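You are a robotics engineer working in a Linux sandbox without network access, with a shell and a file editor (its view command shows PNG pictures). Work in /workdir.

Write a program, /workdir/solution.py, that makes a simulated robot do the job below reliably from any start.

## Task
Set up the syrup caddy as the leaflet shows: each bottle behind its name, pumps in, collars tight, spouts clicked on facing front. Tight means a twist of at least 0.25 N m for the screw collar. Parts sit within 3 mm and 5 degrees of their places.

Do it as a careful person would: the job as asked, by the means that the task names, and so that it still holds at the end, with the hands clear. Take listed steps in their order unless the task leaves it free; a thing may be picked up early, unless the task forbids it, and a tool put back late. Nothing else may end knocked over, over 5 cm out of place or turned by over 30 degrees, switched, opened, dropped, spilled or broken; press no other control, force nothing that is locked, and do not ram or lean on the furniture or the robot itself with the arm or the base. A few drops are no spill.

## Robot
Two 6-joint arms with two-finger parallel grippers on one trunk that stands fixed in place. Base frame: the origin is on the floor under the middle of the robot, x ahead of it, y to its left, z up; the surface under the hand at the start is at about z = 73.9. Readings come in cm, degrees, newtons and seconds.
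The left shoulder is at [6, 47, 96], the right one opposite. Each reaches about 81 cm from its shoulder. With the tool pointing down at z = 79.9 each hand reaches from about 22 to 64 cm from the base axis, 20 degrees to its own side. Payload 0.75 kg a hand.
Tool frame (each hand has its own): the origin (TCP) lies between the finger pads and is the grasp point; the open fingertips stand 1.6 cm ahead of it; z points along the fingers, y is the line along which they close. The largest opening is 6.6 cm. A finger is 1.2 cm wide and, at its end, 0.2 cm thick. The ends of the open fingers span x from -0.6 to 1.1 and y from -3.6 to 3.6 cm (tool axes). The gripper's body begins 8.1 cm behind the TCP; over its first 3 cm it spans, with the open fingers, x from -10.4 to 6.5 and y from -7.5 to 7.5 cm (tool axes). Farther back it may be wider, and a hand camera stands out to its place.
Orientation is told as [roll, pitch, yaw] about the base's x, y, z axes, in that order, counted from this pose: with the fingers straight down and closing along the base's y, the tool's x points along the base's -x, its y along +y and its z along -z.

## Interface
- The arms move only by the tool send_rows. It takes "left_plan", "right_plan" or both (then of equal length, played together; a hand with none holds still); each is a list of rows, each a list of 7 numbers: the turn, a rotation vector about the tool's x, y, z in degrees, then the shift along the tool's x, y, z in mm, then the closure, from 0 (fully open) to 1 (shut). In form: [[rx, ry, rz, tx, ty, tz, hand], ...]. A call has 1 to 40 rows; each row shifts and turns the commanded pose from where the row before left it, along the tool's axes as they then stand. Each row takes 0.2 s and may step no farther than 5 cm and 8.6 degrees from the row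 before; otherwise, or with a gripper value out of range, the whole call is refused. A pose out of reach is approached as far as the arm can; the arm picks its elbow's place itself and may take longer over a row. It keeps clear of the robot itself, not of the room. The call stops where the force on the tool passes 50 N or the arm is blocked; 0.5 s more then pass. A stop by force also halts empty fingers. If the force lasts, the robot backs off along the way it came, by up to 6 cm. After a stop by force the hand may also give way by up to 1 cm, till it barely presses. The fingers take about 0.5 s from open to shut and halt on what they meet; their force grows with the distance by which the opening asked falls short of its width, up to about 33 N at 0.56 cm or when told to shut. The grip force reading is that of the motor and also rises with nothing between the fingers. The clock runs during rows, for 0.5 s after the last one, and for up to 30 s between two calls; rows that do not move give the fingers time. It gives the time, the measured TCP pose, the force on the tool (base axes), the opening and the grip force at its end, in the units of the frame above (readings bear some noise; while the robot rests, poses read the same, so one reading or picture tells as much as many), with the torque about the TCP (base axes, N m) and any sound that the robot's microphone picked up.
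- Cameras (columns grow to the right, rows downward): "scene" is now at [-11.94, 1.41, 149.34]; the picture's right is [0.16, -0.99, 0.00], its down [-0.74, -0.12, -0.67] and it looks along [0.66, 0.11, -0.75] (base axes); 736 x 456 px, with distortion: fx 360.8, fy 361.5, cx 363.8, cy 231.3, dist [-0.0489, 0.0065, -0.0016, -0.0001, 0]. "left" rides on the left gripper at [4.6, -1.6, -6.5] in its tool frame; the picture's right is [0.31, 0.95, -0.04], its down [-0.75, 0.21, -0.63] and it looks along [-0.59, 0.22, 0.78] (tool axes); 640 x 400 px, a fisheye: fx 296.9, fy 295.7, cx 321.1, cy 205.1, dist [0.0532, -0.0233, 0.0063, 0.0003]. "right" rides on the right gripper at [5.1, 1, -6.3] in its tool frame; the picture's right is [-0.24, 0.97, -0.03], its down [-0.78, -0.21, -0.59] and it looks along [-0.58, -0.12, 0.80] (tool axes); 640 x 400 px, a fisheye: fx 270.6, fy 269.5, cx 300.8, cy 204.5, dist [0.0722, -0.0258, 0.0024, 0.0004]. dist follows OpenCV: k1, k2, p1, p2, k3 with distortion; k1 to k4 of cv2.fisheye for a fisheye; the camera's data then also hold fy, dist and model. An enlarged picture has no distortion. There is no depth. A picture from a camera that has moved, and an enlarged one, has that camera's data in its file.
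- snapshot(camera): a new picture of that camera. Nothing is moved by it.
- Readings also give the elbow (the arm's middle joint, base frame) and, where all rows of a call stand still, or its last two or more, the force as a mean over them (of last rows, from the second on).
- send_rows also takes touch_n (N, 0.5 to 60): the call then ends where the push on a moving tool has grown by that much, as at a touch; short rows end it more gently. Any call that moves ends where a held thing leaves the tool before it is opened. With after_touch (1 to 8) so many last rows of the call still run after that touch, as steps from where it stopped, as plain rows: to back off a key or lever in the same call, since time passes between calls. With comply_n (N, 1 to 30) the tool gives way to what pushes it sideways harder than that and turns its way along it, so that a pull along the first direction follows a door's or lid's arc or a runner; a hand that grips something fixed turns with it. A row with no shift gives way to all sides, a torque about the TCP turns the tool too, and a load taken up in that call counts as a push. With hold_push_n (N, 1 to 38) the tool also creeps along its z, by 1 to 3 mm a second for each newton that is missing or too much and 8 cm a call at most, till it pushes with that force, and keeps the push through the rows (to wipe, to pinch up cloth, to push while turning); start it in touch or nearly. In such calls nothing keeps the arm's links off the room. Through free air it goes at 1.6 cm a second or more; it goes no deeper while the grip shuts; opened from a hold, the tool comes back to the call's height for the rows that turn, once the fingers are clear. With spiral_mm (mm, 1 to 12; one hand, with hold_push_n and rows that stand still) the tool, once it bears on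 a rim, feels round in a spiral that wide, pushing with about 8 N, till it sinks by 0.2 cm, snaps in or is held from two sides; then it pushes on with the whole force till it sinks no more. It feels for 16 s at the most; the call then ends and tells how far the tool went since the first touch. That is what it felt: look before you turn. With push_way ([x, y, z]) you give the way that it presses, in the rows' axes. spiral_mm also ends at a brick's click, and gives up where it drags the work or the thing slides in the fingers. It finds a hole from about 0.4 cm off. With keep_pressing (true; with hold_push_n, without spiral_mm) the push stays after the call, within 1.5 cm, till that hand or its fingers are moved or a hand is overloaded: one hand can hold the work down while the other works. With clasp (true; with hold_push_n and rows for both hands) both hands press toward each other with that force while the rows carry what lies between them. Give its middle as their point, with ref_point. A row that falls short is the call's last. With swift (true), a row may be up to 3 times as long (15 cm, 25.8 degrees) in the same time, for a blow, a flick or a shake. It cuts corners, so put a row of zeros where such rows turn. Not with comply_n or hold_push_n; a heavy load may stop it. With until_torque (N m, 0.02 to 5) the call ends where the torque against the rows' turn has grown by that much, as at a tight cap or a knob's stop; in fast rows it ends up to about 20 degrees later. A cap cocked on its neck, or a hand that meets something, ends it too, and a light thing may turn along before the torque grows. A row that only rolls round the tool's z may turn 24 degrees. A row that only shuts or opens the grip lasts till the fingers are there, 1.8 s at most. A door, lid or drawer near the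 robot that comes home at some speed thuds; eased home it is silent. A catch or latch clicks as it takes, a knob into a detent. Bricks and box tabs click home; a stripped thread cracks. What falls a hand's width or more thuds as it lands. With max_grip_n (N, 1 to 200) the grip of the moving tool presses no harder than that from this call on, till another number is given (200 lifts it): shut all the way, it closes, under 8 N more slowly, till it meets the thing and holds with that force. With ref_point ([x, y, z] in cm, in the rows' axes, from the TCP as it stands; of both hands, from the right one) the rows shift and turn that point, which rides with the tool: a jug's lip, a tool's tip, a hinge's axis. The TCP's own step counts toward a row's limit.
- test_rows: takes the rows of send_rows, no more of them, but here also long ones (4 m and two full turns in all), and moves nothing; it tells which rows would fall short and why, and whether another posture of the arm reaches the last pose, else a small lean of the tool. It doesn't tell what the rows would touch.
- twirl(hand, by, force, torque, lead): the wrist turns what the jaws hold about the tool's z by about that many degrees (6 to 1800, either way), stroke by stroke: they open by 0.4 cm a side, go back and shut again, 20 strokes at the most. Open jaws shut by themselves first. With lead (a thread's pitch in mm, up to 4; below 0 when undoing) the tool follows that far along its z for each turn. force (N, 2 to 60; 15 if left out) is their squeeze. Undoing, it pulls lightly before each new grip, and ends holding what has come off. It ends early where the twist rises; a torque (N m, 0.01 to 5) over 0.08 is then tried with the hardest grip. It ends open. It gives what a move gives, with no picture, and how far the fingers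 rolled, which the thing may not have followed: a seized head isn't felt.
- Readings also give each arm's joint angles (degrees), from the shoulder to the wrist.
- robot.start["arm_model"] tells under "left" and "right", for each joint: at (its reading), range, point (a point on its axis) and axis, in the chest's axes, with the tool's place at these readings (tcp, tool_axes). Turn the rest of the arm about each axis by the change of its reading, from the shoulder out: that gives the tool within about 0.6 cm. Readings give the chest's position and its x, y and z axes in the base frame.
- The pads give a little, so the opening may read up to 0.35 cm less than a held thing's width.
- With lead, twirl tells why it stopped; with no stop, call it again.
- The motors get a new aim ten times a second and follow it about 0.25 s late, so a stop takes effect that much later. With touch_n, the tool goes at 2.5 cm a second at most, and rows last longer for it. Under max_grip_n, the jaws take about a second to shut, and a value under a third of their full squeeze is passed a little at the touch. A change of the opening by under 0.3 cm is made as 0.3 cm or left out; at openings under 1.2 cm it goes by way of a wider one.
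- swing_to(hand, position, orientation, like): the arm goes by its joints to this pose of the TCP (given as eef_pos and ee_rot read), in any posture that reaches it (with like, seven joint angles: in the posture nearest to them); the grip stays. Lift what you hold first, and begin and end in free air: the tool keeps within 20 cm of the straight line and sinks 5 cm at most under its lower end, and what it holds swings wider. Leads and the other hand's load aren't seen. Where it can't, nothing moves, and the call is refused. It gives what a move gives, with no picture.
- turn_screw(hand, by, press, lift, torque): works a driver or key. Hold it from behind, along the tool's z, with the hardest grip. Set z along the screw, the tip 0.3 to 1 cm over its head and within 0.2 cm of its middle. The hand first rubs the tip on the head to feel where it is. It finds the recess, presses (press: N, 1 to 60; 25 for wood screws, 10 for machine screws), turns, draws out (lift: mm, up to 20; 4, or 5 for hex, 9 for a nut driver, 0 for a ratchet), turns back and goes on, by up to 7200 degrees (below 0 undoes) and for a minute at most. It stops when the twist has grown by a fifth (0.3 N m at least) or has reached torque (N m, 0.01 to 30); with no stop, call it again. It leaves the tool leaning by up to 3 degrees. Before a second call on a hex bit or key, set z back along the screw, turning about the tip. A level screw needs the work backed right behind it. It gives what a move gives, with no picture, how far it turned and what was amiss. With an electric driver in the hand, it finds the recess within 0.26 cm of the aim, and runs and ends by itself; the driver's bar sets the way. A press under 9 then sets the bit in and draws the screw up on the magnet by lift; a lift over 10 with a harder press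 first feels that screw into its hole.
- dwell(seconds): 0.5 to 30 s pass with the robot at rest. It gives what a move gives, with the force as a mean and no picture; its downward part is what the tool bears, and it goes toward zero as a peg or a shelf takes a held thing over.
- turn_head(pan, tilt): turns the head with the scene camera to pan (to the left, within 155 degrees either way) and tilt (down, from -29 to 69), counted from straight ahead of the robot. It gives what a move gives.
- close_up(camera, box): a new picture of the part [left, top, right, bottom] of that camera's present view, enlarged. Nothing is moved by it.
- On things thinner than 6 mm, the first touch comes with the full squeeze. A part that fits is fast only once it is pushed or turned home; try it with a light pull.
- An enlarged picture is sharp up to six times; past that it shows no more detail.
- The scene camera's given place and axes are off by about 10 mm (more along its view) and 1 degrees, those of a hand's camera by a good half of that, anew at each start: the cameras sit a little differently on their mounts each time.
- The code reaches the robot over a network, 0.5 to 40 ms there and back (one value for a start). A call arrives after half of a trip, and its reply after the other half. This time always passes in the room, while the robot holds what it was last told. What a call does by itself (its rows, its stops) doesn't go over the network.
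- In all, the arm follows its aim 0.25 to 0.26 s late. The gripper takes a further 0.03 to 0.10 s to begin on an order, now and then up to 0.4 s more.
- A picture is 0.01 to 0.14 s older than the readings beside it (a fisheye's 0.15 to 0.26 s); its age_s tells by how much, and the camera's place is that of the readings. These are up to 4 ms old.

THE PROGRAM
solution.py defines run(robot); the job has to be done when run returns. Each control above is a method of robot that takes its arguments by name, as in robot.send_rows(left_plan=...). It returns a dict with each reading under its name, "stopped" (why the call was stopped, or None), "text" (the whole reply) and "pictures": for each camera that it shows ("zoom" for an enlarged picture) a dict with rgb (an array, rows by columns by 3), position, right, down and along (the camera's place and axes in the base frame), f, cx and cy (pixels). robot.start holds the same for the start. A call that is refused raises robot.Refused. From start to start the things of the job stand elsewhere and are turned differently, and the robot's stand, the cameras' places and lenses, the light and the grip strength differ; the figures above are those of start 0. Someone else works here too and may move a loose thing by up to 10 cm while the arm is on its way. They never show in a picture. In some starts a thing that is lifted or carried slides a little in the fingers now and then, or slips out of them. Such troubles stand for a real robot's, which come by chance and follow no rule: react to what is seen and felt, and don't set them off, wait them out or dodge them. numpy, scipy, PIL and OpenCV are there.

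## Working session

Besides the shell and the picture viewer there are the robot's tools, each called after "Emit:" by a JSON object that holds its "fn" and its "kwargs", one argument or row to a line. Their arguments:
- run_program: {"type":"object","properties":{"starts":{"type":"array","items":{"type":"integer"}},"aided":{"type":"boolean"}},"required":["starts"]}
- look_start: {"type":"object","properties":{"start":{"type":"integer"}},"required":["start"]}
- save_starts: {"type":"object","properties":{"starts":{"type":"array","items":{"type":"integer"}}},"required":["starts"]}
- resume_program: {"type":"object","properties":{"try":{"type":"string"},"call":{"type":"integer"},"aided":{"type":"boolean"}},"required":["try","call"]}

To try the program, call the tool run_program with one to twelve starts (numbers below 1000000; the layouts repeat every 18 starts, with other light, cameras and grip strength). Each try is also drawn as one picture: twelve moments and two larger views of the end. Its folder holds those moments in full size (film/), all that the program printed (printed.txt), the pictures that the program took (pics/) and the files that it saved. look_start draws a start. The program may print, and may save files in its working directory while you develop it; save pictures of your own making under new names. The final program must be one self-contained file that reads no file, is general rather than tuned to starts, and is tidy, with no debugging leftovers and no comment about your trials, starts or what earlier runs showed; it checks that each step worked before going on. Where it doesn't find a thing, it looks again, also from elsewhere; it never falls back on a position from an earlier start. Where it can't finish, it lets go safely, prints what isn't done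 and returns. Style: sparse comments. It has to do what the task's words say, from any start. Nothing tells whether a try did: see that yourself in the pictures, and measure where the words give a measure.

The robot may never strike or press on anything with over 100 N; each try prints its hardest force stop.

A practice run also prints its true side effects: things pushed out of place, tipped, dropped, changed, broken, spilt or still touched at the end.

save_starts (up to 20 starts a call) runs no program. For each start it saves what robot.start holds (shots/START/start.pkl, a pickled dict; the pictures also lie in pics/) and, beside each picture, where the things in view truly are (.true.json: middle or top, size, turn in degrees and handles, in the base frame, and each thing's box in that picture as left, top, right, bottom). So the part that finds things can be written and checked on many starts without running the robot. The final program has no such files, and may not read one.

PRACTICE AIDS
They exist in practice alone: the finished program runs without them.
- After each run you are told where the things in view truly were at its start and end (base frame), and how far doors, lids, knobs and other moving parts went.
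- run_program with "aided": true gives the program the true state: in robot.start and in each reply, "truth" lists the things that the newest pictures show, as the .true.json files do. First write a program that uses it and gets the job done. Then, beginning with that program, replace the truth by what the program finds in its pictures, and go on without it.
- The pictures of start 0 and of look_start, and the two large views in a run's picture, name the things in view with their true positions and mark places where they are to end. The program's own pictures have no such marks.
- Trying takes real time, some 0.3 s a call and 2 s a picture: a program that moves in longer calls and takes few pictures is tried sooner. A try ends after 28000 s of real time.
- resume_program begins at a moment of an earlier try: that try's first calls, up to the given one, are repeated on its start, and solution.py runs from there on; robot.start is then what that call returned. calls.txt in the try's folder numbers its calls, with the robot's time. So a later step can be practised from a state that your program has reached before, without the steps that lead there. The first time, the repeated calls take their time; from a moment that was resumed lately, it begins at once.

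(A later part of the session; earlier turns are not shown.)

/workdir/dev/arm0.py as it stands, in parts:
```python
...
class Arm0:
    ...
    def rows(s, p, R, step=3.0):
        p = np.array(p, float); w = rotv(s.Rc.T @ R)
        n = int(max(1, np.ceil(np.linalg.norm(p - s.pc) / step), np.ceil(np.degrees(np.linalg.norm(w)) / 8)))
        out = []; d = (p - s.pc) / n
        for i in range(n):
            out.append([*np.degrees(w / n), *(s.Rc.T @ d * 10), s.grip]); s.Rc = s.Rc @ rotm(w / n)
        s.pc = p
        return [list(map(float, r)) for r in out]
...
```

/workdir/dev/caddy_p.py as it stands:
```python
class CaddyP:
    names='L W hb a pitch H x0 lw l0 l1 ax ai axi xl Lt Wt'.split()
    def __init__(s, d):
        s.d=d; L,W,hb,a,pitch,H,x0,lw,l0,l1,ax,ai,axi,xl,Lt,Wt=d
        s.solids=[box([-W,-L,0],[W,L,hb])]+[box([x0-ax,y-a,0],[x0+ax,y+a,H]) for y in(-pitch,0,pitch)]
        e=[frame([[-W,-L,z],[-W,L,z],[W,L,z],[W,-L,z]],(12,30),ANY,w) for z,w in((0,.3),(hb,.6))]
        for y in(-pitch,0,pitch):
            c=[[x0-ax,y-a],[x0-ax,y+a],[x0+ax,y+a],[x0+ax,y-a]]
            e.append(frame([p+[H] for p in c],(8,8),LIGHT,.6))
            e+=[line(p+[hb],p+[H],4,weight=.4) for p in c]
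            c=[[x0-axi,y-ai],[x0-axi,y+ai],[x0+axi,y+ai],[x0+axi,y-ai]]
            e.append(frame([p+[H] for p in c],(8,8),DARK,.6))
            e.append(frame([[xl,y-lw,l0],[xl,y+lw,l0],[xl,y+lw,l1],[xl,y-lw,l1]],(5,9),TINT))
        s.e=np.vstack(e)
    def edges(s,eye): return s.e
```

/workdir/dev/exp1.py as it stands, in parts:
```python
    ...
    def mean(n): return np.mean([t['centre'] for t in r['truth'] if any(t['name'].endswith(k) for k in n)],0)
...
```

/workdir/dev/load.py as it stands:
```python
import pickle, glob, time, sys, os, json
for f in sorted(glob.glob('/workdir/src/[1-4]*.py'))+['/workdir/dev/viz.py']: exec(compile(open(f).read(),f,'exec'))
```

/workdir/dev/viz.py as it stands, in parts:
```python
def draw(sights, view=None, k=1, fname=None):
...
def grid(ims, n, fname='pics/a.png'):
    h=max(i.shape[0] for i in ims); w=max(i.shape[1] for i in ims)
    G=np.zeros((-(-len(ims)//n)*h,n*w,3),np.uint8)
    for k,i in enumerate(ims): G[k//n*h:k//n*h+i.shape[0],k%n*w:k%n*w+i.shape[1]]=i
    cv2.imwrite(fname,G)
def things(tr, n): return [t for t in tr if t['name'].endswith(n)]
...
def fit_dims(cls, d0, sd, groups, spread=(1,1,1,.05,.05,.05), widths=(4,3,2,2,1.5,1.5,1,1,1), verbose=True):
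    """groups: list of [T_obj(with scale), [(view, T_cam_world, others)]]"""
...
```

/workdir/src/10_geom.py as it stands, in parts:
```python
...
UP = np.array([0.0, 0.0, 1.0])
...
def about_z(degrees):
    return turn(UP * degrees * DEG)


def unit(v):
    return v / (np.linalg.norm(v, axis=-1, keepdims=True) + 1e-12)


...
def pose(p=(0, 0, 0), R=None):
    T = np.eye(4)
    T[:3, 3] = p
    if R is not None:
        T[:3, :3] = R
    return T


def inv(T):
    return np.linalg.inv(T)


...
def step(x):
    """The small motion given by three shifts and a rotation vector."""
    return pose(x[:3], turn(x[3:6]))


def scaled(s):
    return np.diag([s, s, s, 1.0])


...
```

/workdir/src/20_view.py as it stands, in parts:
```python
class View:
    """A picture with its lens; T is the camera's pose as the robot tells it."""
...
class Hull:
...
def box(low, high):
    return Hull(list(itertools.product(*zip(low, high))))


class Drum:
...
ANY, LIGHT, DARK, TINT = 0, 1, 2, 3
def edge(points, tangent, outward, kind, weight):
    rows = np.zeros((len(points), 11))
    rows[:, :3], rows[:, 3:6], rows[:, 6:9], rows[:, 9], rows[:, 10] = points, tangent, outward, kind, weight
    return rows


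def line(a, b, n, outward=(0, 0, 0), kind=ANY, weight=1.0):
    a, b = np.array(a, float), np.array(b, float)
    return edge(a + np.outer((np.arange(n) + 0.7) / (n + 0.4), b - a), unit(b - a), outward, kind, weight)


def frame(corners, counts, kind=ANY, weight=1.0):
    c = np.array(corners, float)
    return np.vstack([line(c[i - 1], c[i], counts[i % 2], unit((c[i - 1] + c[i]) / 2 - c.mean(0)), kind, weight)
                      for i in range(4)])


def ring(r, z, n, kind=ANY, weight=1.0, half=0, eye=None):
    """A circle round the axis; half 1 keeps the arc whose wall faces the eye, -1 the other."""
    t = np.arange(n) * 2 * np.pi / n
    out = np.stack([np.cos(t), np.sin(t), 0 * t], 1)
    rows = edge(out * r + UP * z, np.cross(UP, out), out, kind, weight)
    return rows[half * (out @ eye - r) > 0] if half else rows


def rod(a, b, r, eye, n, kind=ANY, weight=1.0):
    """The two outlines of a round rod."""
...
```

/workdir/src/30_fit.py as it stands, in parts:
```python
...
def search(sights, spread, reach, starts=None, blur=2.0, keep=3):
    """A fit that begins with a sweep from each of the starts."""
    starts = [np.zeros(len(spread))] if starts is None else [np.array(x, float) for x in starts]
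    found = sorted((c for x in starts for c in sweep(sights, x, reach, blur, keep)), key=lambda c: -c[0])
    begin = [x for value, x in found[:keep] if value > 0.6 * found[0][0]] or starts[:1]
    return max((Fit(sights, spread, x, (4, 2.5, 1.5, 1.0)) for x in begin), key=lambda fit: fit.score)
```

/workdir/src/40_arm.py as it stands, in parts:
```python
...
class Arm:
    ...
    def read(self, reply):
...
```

View /workdir/pics/a.png

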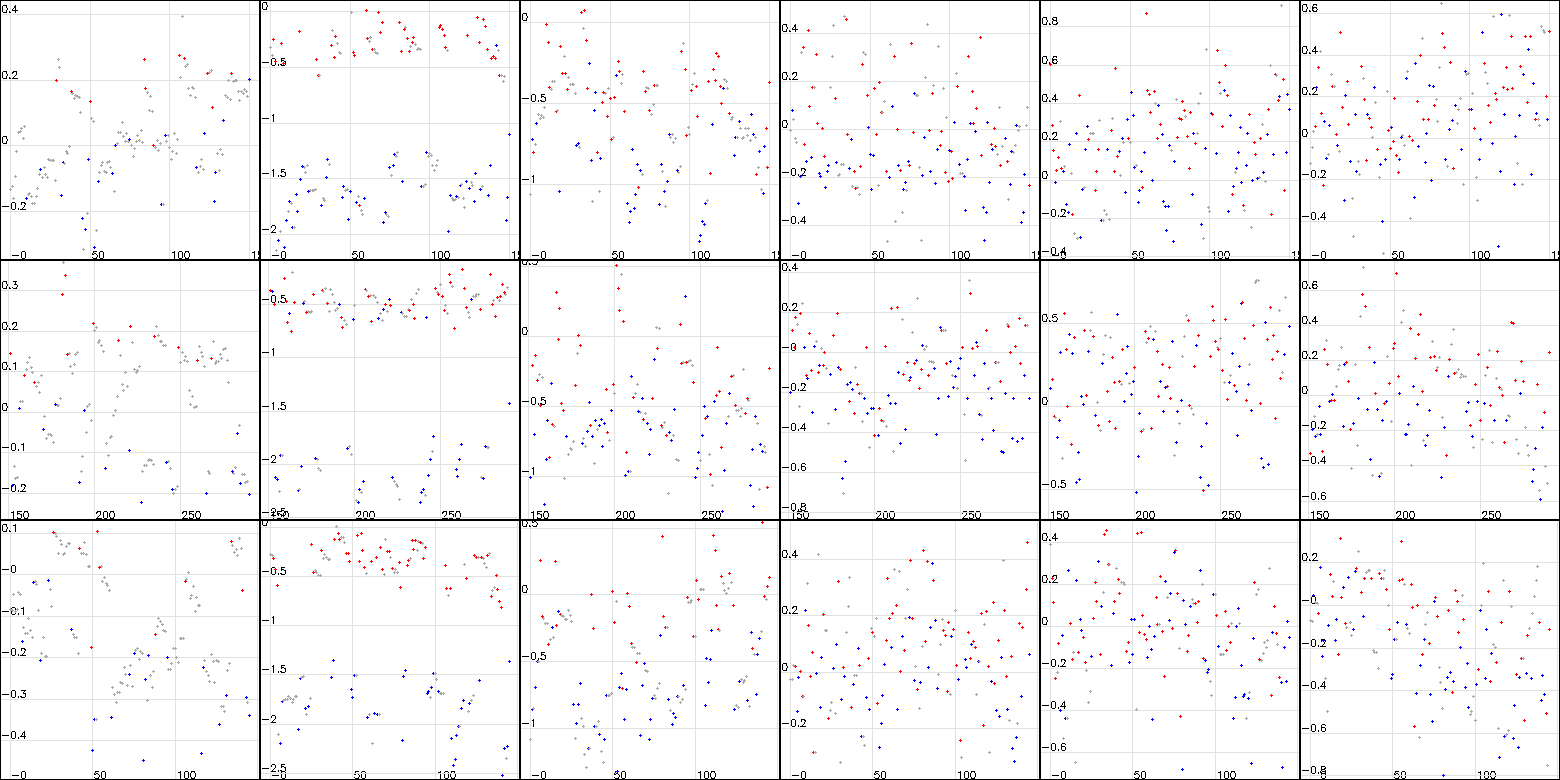

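```bash
cd /workdir && cat > dev/parts_p.py <<'E'
def quarter_turns(rows):
    out=[]
    for k in range(4):
        r=rows.copy(); r[:,:9]=(rows[:,:9].reshape(-1,3)@about_z(90*k).T).reshape(-1,9); out.append(r)
    return out
class BottleP:
    names='a rc hb rt H bore rn zn lw l0 l1 at rb'.split()
    def __init__(s,d):
        s.d=d; a,rc,hb,rt,H,bore,rn,zn,lw,l0,l1,at,rb=d
        s.solids=[Hull([[i*x,j*y,z] for i in(-1,1) for j in(-1,1) for x,y,z in((a,a-rc,.2),(a-rc,a,.2),(a,a-rc,hb-.2),(a-rc,a,hb-.2))]),Drum(1.2,hb-1,H)]
    def edges(s,eye):
        a,rc,hb,rt,H,bore,rn,zn,lw,l0,l1,at,rb=s.d
        e=[ring(rt,H,24,LIGHT,1,-1,eye),ring(bore,H,24,DARK),rod([0,0,H-1.2],[0,0,H-.3],rn,eye,3,LIGHT,.5),ring(rb,zn,24,LIGHT,.7,1,eye)]
        for k in range(4):
            R=about_z(90*k); x,y,_=eye@R; f=[]
            if x>a+2: f+=[frame([[a,-lw,l0],[a,lw,l0],[a,lw,l1],[a,-lw,l1]],(5,8),LIGHT),line([at,-2.2,0.08],[at,2.2,0.08],6,weight=.5)]
            if x<a: f+=[line([at,-2.2,hb],[at,2.2,hb],7)]
            if (x>a)!=(y>a):
                r=rod([a-rc,a-rc,.3],[a-rc,a-rc,hb-.3],rc,eye,12); f+=[r[r[:,6]+r[:,7]>0]]
            e+=[quarter_turns(r)[k] for r in f]
        return np.vstack(e)
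class PumpP:
    names='rf tf rs zs rn zn rb zb rt zt'.split()
    def __init__(s,d):
        s.d=d; rf,tf,rs,zs,rn,zn,rb,zb,rt,zt=d
        s.solids=[Drum(rf,0,tf),Drum(rs,zb,zs),Drum(rn,0,zn)]
    def edges(s,eye):
        rf,tf,rs,zs,rn,zn,rb,zb,rt,zt=s.d
        e=[ring(rf,tf,28,LIGHT,1,-1,eye),ring(rf,0,28,LIGHT,1,1,eye),rod([0,0,tf+.3],[0,0,zs],rs,eye,7,LIGHT),ring(rs,zs,16,LIGHT,.7,-1,eye),
           rod([0,0,zs+.3],[0,0,zn],rn,eye,3,LIGHT),dome([0,0,zn],rn,eye,14,LIGHT),rod([0,0,zt+.2],[0,0,-5],rt,eye,10,ANY,.5)]
        if getattr(s,'whole',0): e+=[rod([0,0,zb],[0,0,0],rb,eye,6,LIGHT),rod([0,0,-5],[0,0,zb-.8],rt,eye,4,ANY,.5),dome([0,0,zt],rt,eye,10,ANY,1,-UP),ring(rb,zb,16,LIGHT,.7,1,eye)]
        return np.vstack(e)
class CollarP:
    names='r H hole rr rb'.split()
    def __init__(s,d): s.d=d; s.solids=[Drum(d[0],0,d[1])]
    def edges(s,eye):
        r,H,hole,rr,rb=s.d
        return np.vstack([ring(r,H,36,DARK,1,-1,eye),ring(r,H,36,ANY,.5,1,eye),ring(hole,H,20,ANY,.7),rod([0,0,0.1],[0,0,H-.1],rr,eye,5,DARK,.7),ring(rb,0,36,DARK,.6,1,eye)])
class SpoutP:
    names='r z0 z1 rs rn zn xn xt zt zn0 rtop'.split()
    def __init__(s,d): s.d=d; s.solids=[Drum(d[0],d[1],d[2]),Drum(d[3],0,d[1]),box([0,-.2,d[5]-.2],[d[6],.2,d[5]+.2])]
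    def edges(s,eye):
        r,z0,z1,rs,rn,zn,xn,xt,zt,zn0,rtop=s.d
        return np.vstack([ring(r,z1,32,DARK,1,-1,eye),rod([0,0,z0],[0,0,z1],r,eye,4,DARK),ring(r,z0,32,DARK,1,1,eye),ring(rtop,2.6,24,ANY,.4,1,eye),
          rod([0,0,0],[0,0,z0],rs,eye,4,DARK),ring(rs,0,16,DARK,.7,1,eye),rod([1.5,0,zn0],[xn,0,zn],rn,eye,10,DARK),dome([xt,0,zt],rn,eye,10,DARK,.7,np.array([xt-xn,0,zt-zn]))])
E
cat >> src/20_view.py <<'E'


def dome(centre, r, eye, n, kind=ANY, weight=1.0, way=UP):
    """The outline of the half of a ball that faces the given way."""
    sight = unit(eye - centre)
    across = unit(np.cross(sight, way))
    t = (np.arange(n) + 0.5) * 2 * np.pi / n
    out = np.outer(np.cos(t), across) + np.outer(np.sin(t), np.cross(sight, across))
    return edge(centre + r * out, np.cross(sight, out), out, kind, weight)[out @ way > 0]
E
cat > t.py <<'E'
exec(open('dev/load.py').read());exec(open('dev/parts_p.py').read());exec(open('dev/caddy_p.py').read())
CAD=CaddyP([12.1,4.55,.87,3.114,7.828,4.96,0,2.704,1.595,4.18,3.114,2.875,2.875,-3.15,0,0])
spec={'bottle':(BottleP,'bottles',[2.5,.3,8.9,1.3,11.6,.9,1.4,10,2.1,4.3,6.8,2.43,1.3],[0,.1,.3,.1,0,.1,.1,.3,.2,.4,.4,.1,.1]),
'pump':(PumpP,'pumps',[1.2,.2,.68,2.2,.38,3.1,.75,-2,.25,-9.6],[0,.05,.05,.2,.05,.2,0,0,.05,0]),
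'collar':(CollarP,'tray',[1.68,1.7,.75,1.75,1.75],[.1,.05,.1,0,.1]),
'spout':(SpoutP,'tray',[1.4,1.3,2.45,.75,.33,2,3.7,4.1,1.4,2,1.25],[0,.2,.1,.1,.05,.2,.2,.2,.2,.2,.1])}
data=[]
for st in range(4):
    d=pickle.load(open(f'runs/005_start{st}/data.pkl','rb')); d['caddy0']=d['caddy']; data.append(d)
for st in(4,5,7,9):
    o=pickle.load(open(f'runs/007_start{st}/data.pkl','rb'))['out']; d={k['name']:k['pic'] for k in o}; d['truth']=o[0]['truth']; data.append(d)
def true_pose(t,s):
    T=pose([*t['centre'][:2],t['foot_top_z'][0]],about_z(t['yaw']))
    if 'spout' in t['name']: T=T@pose(R=about_z(-90))@pose([-1.5*s,0,0])
    if t['name'].endswith('pump'): T=T@pose([0,0,9.8*s])
    if 'caddy' in t['name']: T=T@pose(R=about_z(90))
    return T@scaled(s)
for d in data:
    d['s']=s=things(d['truth'],'caddy')[0]['size'][0]/24.2
    v=View(d['caddy0']); T=true_pose(things(d['truth'],'caddy')[0],s); v2=View(d['tray']); CO=CollarP(spec['collar'][2])
    f=search(lambda x:[(v,CAD,inv(v.T@step(x))@T,1)]+[(v2,CO,inv(v.T@step(x))@true_pose(t,s),1) for t in things(d['truth'],'collar')],[.7,.7,1.5,.02,.02,.02],{3:.05,4:.05,5:.03,2:2},blur=4); d['x']=f.x; print(f.x,f.score)
ims=[]
for name,(cls,pic,d0,sd) in spec.items():
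    groups=[]; dd=np.array(d0,float)
    for rep in range(2):
      groups=[]
      for d in data:
        v=View(d[pic]); C=inv(v.T@step(d['x'])); sh=cls(dd)
        for t in things(d['truth'],name):
            T=true_pose(t,d['s']); sp=(.3,.3,.15,.005,.005,.03)
            f=search(lambda x:[(v,sh,C@T@step(x),1)],sp,{0:.5,1:.5})
            groups.append([T,[(v,C,[])],f.x])
      dd=fit_dims(cls,dd,sd,groups,sp,widths=(5,4,3,2,1.5,1,1) if rep==0 else (2,1.5,1,1))
    print(np.mean([G[2] for G in groups],0),np.std([G[2] for G in groups],0))
    ims.append(draw([(G[1][0][0],cls(dd),G[1][0][1]@G[0]@step(G[2]),1) for G in groups[12:15]]))
grid(ims,2)
E
time python3 t.py
```

```text
[ 0.493  0.258  0.097  0.005 -0.013 -0.004] 0.655515550282796
[ 0.769  0.546 -0.343  0.008 -0.022  0.01 ] 0.6907388488388345
[ 0.155 -1.602  1.551 -0.012 -0.011 -0.014] 0.655767420483792
[ 0.873  0.016 -0.42   0.002 -0.018  0.003] 0.6743840639494544
[-0.339 -0.13   0.864 -0.009  0.004  0.009] 0.6958042001346892
[ 0.678 -0.023  1.165  0.006 -0.02  -0.02 ] 0.6205212604466999
[ 0.331  1.538 -0.283 -0.003  0.018  0.015] 0.6249441679098776
[ 0.732 -0.252 -2.011 -0.012 -0.02  -0.015] 0.6562361257707506
a=2.500 rc=0.346 hb=9.105 rt=1.350 H=11.600 bore=0.844 rn=1.326 zn=10.035 lw=2.118 l0=4.655 l1=6.720 at=2.444 rb=1.246 score 0.627
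a=2.500 rc=0.355 hb=9.104 rt=1.350 H=11.600 bore=0.844 rn=1.326 zn=10.033 lw=2.118 l0=4.656 l1=6.617 at=2.447 rb=1.244 score 0.629
[ 0.018  0.056  0.01   0.001 -0.     0.   ] [0.145 0.131 0.029 0.002 0.002 0.009]
rf=1.200 tf=0.066 rs=0.703 zs=2.055 rn=0.402 zn=3.051 rb=0.750 zb=-2.000 rt=0.251 zt=-9.600 score 0.771
rf=1.200 tf=0.059 rs=0.703 zs=2.052 rn=0.403 zn=3.048 rb=0.750 zb=-2.000 rt=0.251 zt=-9.600 score 0.771
[ 0.035  0.004  0.059  0.001  0.    -0.   ] [0.117 0.132 0.014 0.002 0.003 0.   ]
r=1.714 H=1.681 hole=0.759 rr=1.750 rb=1.765 score 0.777
r=1.714 H=1.679 hole=0.759 rr=1.750 rb=1.767 score 0.777
[ 0.001 -0.002  0.015 -0.    -0.    -0.   ] [0.024 0.027 0.007 0.    0.    0.   ]
r=1.400 z0=1.395 z1=2.464 rs=0.797 rn=0.352 zn=1.975 xn=3.699 xt=4.026 zt=1.380 zn0=2.077 rtop=1.463 score 0.638
r=1.400 z0=1.386 z1=2.456 rs=0.803 rn=0.352 zn=1.966 xn=3.698 xt=4.026 zt=1.370 zn0=2.068 rtop=1.473 score 0.638
[-0.045 -0.016 -0.025  0.    -0.     0.004] [0.058 0.048 0.017 0.    0.    0.005]
real	0m36.082s
user	0m35.577s
sys	0m0.373s
```

View /workdir/pics/a.png

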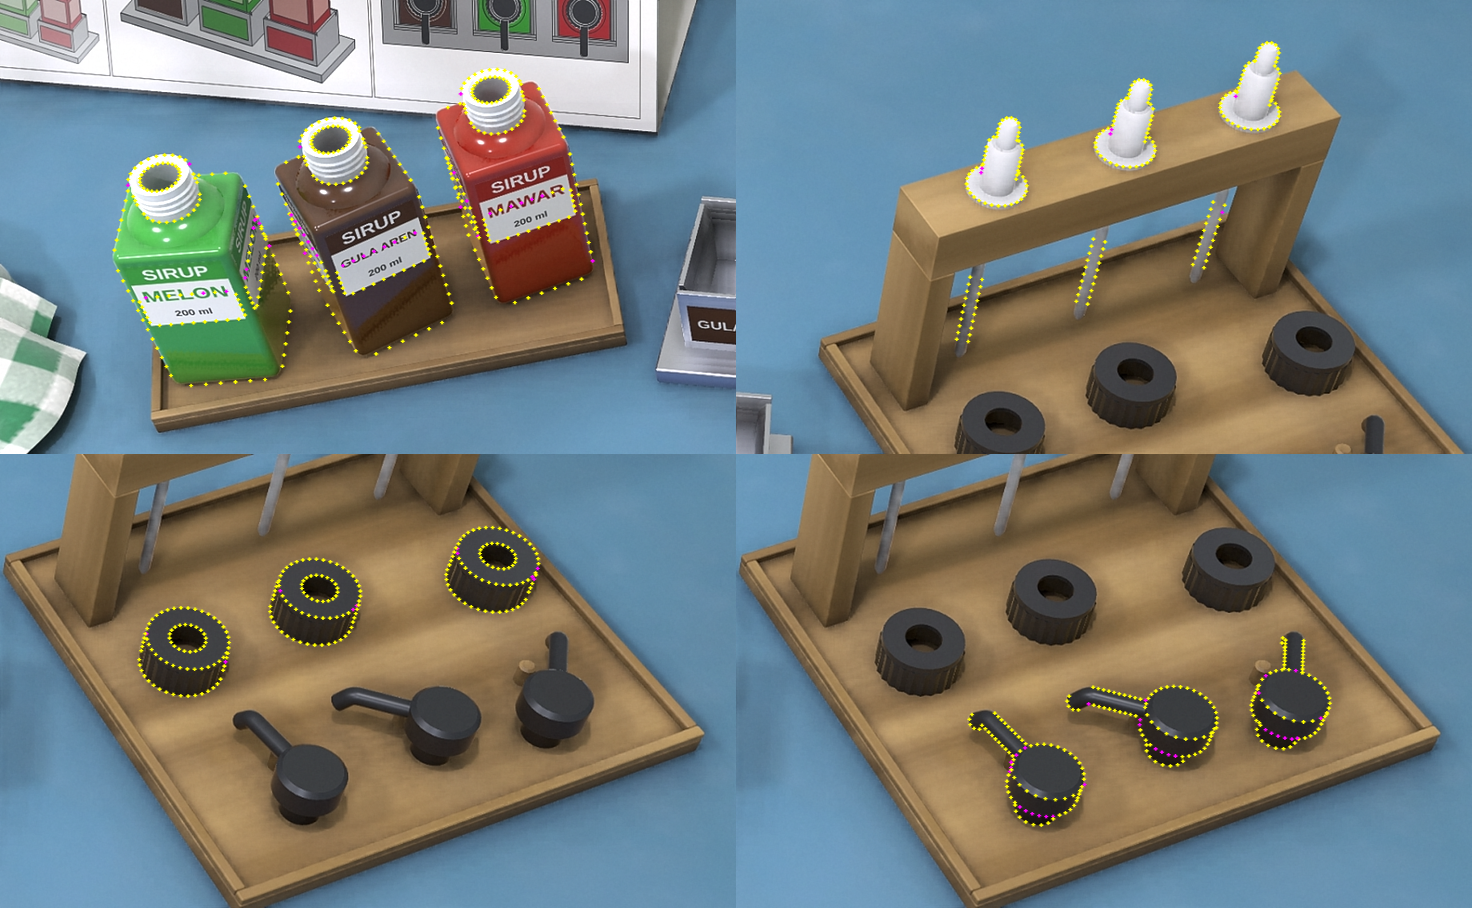

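```bash
cd /workdir && cat >> dev/parts_p.py <<'E'
class StandP:
    names='a b h xr wr lr H hb wp yp0 yp1 ai bi'.split()
    def __init__(s,d):
        s.d=d; a,b,h,xr,wr,lr,H,hb,wp,y0,y1,ai,bi=d
        bx=[([xr-wr,-lr,hb],[xr+wr,lr,H]),([xr-wp,y0,.8],[xr+wp,y1,hb]),([xr-wp,-y1,.8],[xr+wp,-y0,hb])]
        s.solids=[box(*k) for k in bx]+[box([-a,-b,0],[a,b,h])]
        e=[frame([[-a,-b,z],[-a,b,z],[a,b,z],[a,-b,z]],(20,20),ANY,w) for z,w in((0,1),(h,1))]
        e+=[frame([[xr-wr,-lr,z],[xr-wr,lr,z],[xr+wr,lr,z],[xr+wr,-lr,z]],(4,20)) for z in(hb,H)]
        e+=[line([xr+i*wp,j*y,1],[xr+i*wp,j*y,hb],6) for i in(-1,1) for j in(-1,1) for y in(y0,y1)]
        s.e=np.vstack(e)
    def edges(s,eye): return s.e
E
python3 - <<'E'
s=open('t.py').read()
s=s.replace("[2.5,.3,8.9,1.3,11.6,.9,1.4,10,2.1,4.3,6.8,2.43,1.3]","[2.5,.35,9.1,1.35,11.6,.85,1.33,10.03,2.12,4.65,7.3,2.44,1.25]")
s=s.replace("data=[]\n","data=[]\nspec['stand']=(StandP,'wideR',[10,11,1.2,6.6,1.6,9,11.2,9,1.2,7.2,9,0,0],[0,0,.2,.3,.3,.5,.1,.5,.3,.5,.5,0,0])\n",1)
s=s.replace("    if 'caddy' in t['name']:","    if 'caddy' in t['name'] or 'stand' in t['name']:")
s=s.replace("    groups=[]; dd=np","    if name not in('bottle','stand'): continue\n    groups=[]; dd=np").replace("groups[12:15]","(groups[12:15] or groups[4:5])")
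open('t.py','w').write(s)
E
python3 t.py | tail -6
```

```text
a=2.500 rc=0.347 hb=9.108 rt=1.352 H=11.600 bore=0.843 rn=1.326 zn=10.035 lw=2.117 l0=4.657 l1=7.474 at=2.443 rb=1.245 score 0.704
a=2.500 rc=0.355 hb=9.106 rt=1.352 H=11.600 bore=0.843 rn=1.326 zn=10.035 lw=2.117 l0=4.657 l1=7.474 at=2.445 rb=1.245 score 0.704
[ 0.     0.054  0.014  0.001 -0.     0.001] [0.155 0.133 0.029 0.002 0.002 0.009]
a=10.000 b=11.000 h=1.114 xr=6.577 wr=1.589 lr=9.498 H=11.187 hb=8.857 wp=0.936 yp0=7.077 yp1=9.006 ai=0.000 bi=0.000 score 0.67
a=10.000 b=11.000 h=1.112 xr=6.572 wr=1.588 lr=9.502 H=11.183 hb=8.854 wp=0.881 yp0=6.996 yp1=9.007 ai=0.000 bi=0.000 score 0.691
[0.058 0.008 0.003 0.001 0.003 0.008] [0.02  0.021 0.086 0.002 0.001 0.001]Traceback (most recent call last):
  File "/workdir/t.py", line 37, in <module>
    ims.append(draw([(G[1][0][0],cls(dd),G[1][0][1]@G[0]@step(G[2]),1) for G in (groups[12:15] or groups[4:5])]))
               ~~~~^^^^^^^^^^^^^^^^^^^^^^^^^^^^^^^^^^^^^^^^^^^^^^^^^^^^^^^^^^^^^^^^^^^^^^^^^^^^^^^^^^^^^^^^^^^^^
  File "/workdir/dev/viz.py", line 2, in draw
    view = view or sights[0][0]
                   ~~~~~~^^^
IndexError: list index out of range
```

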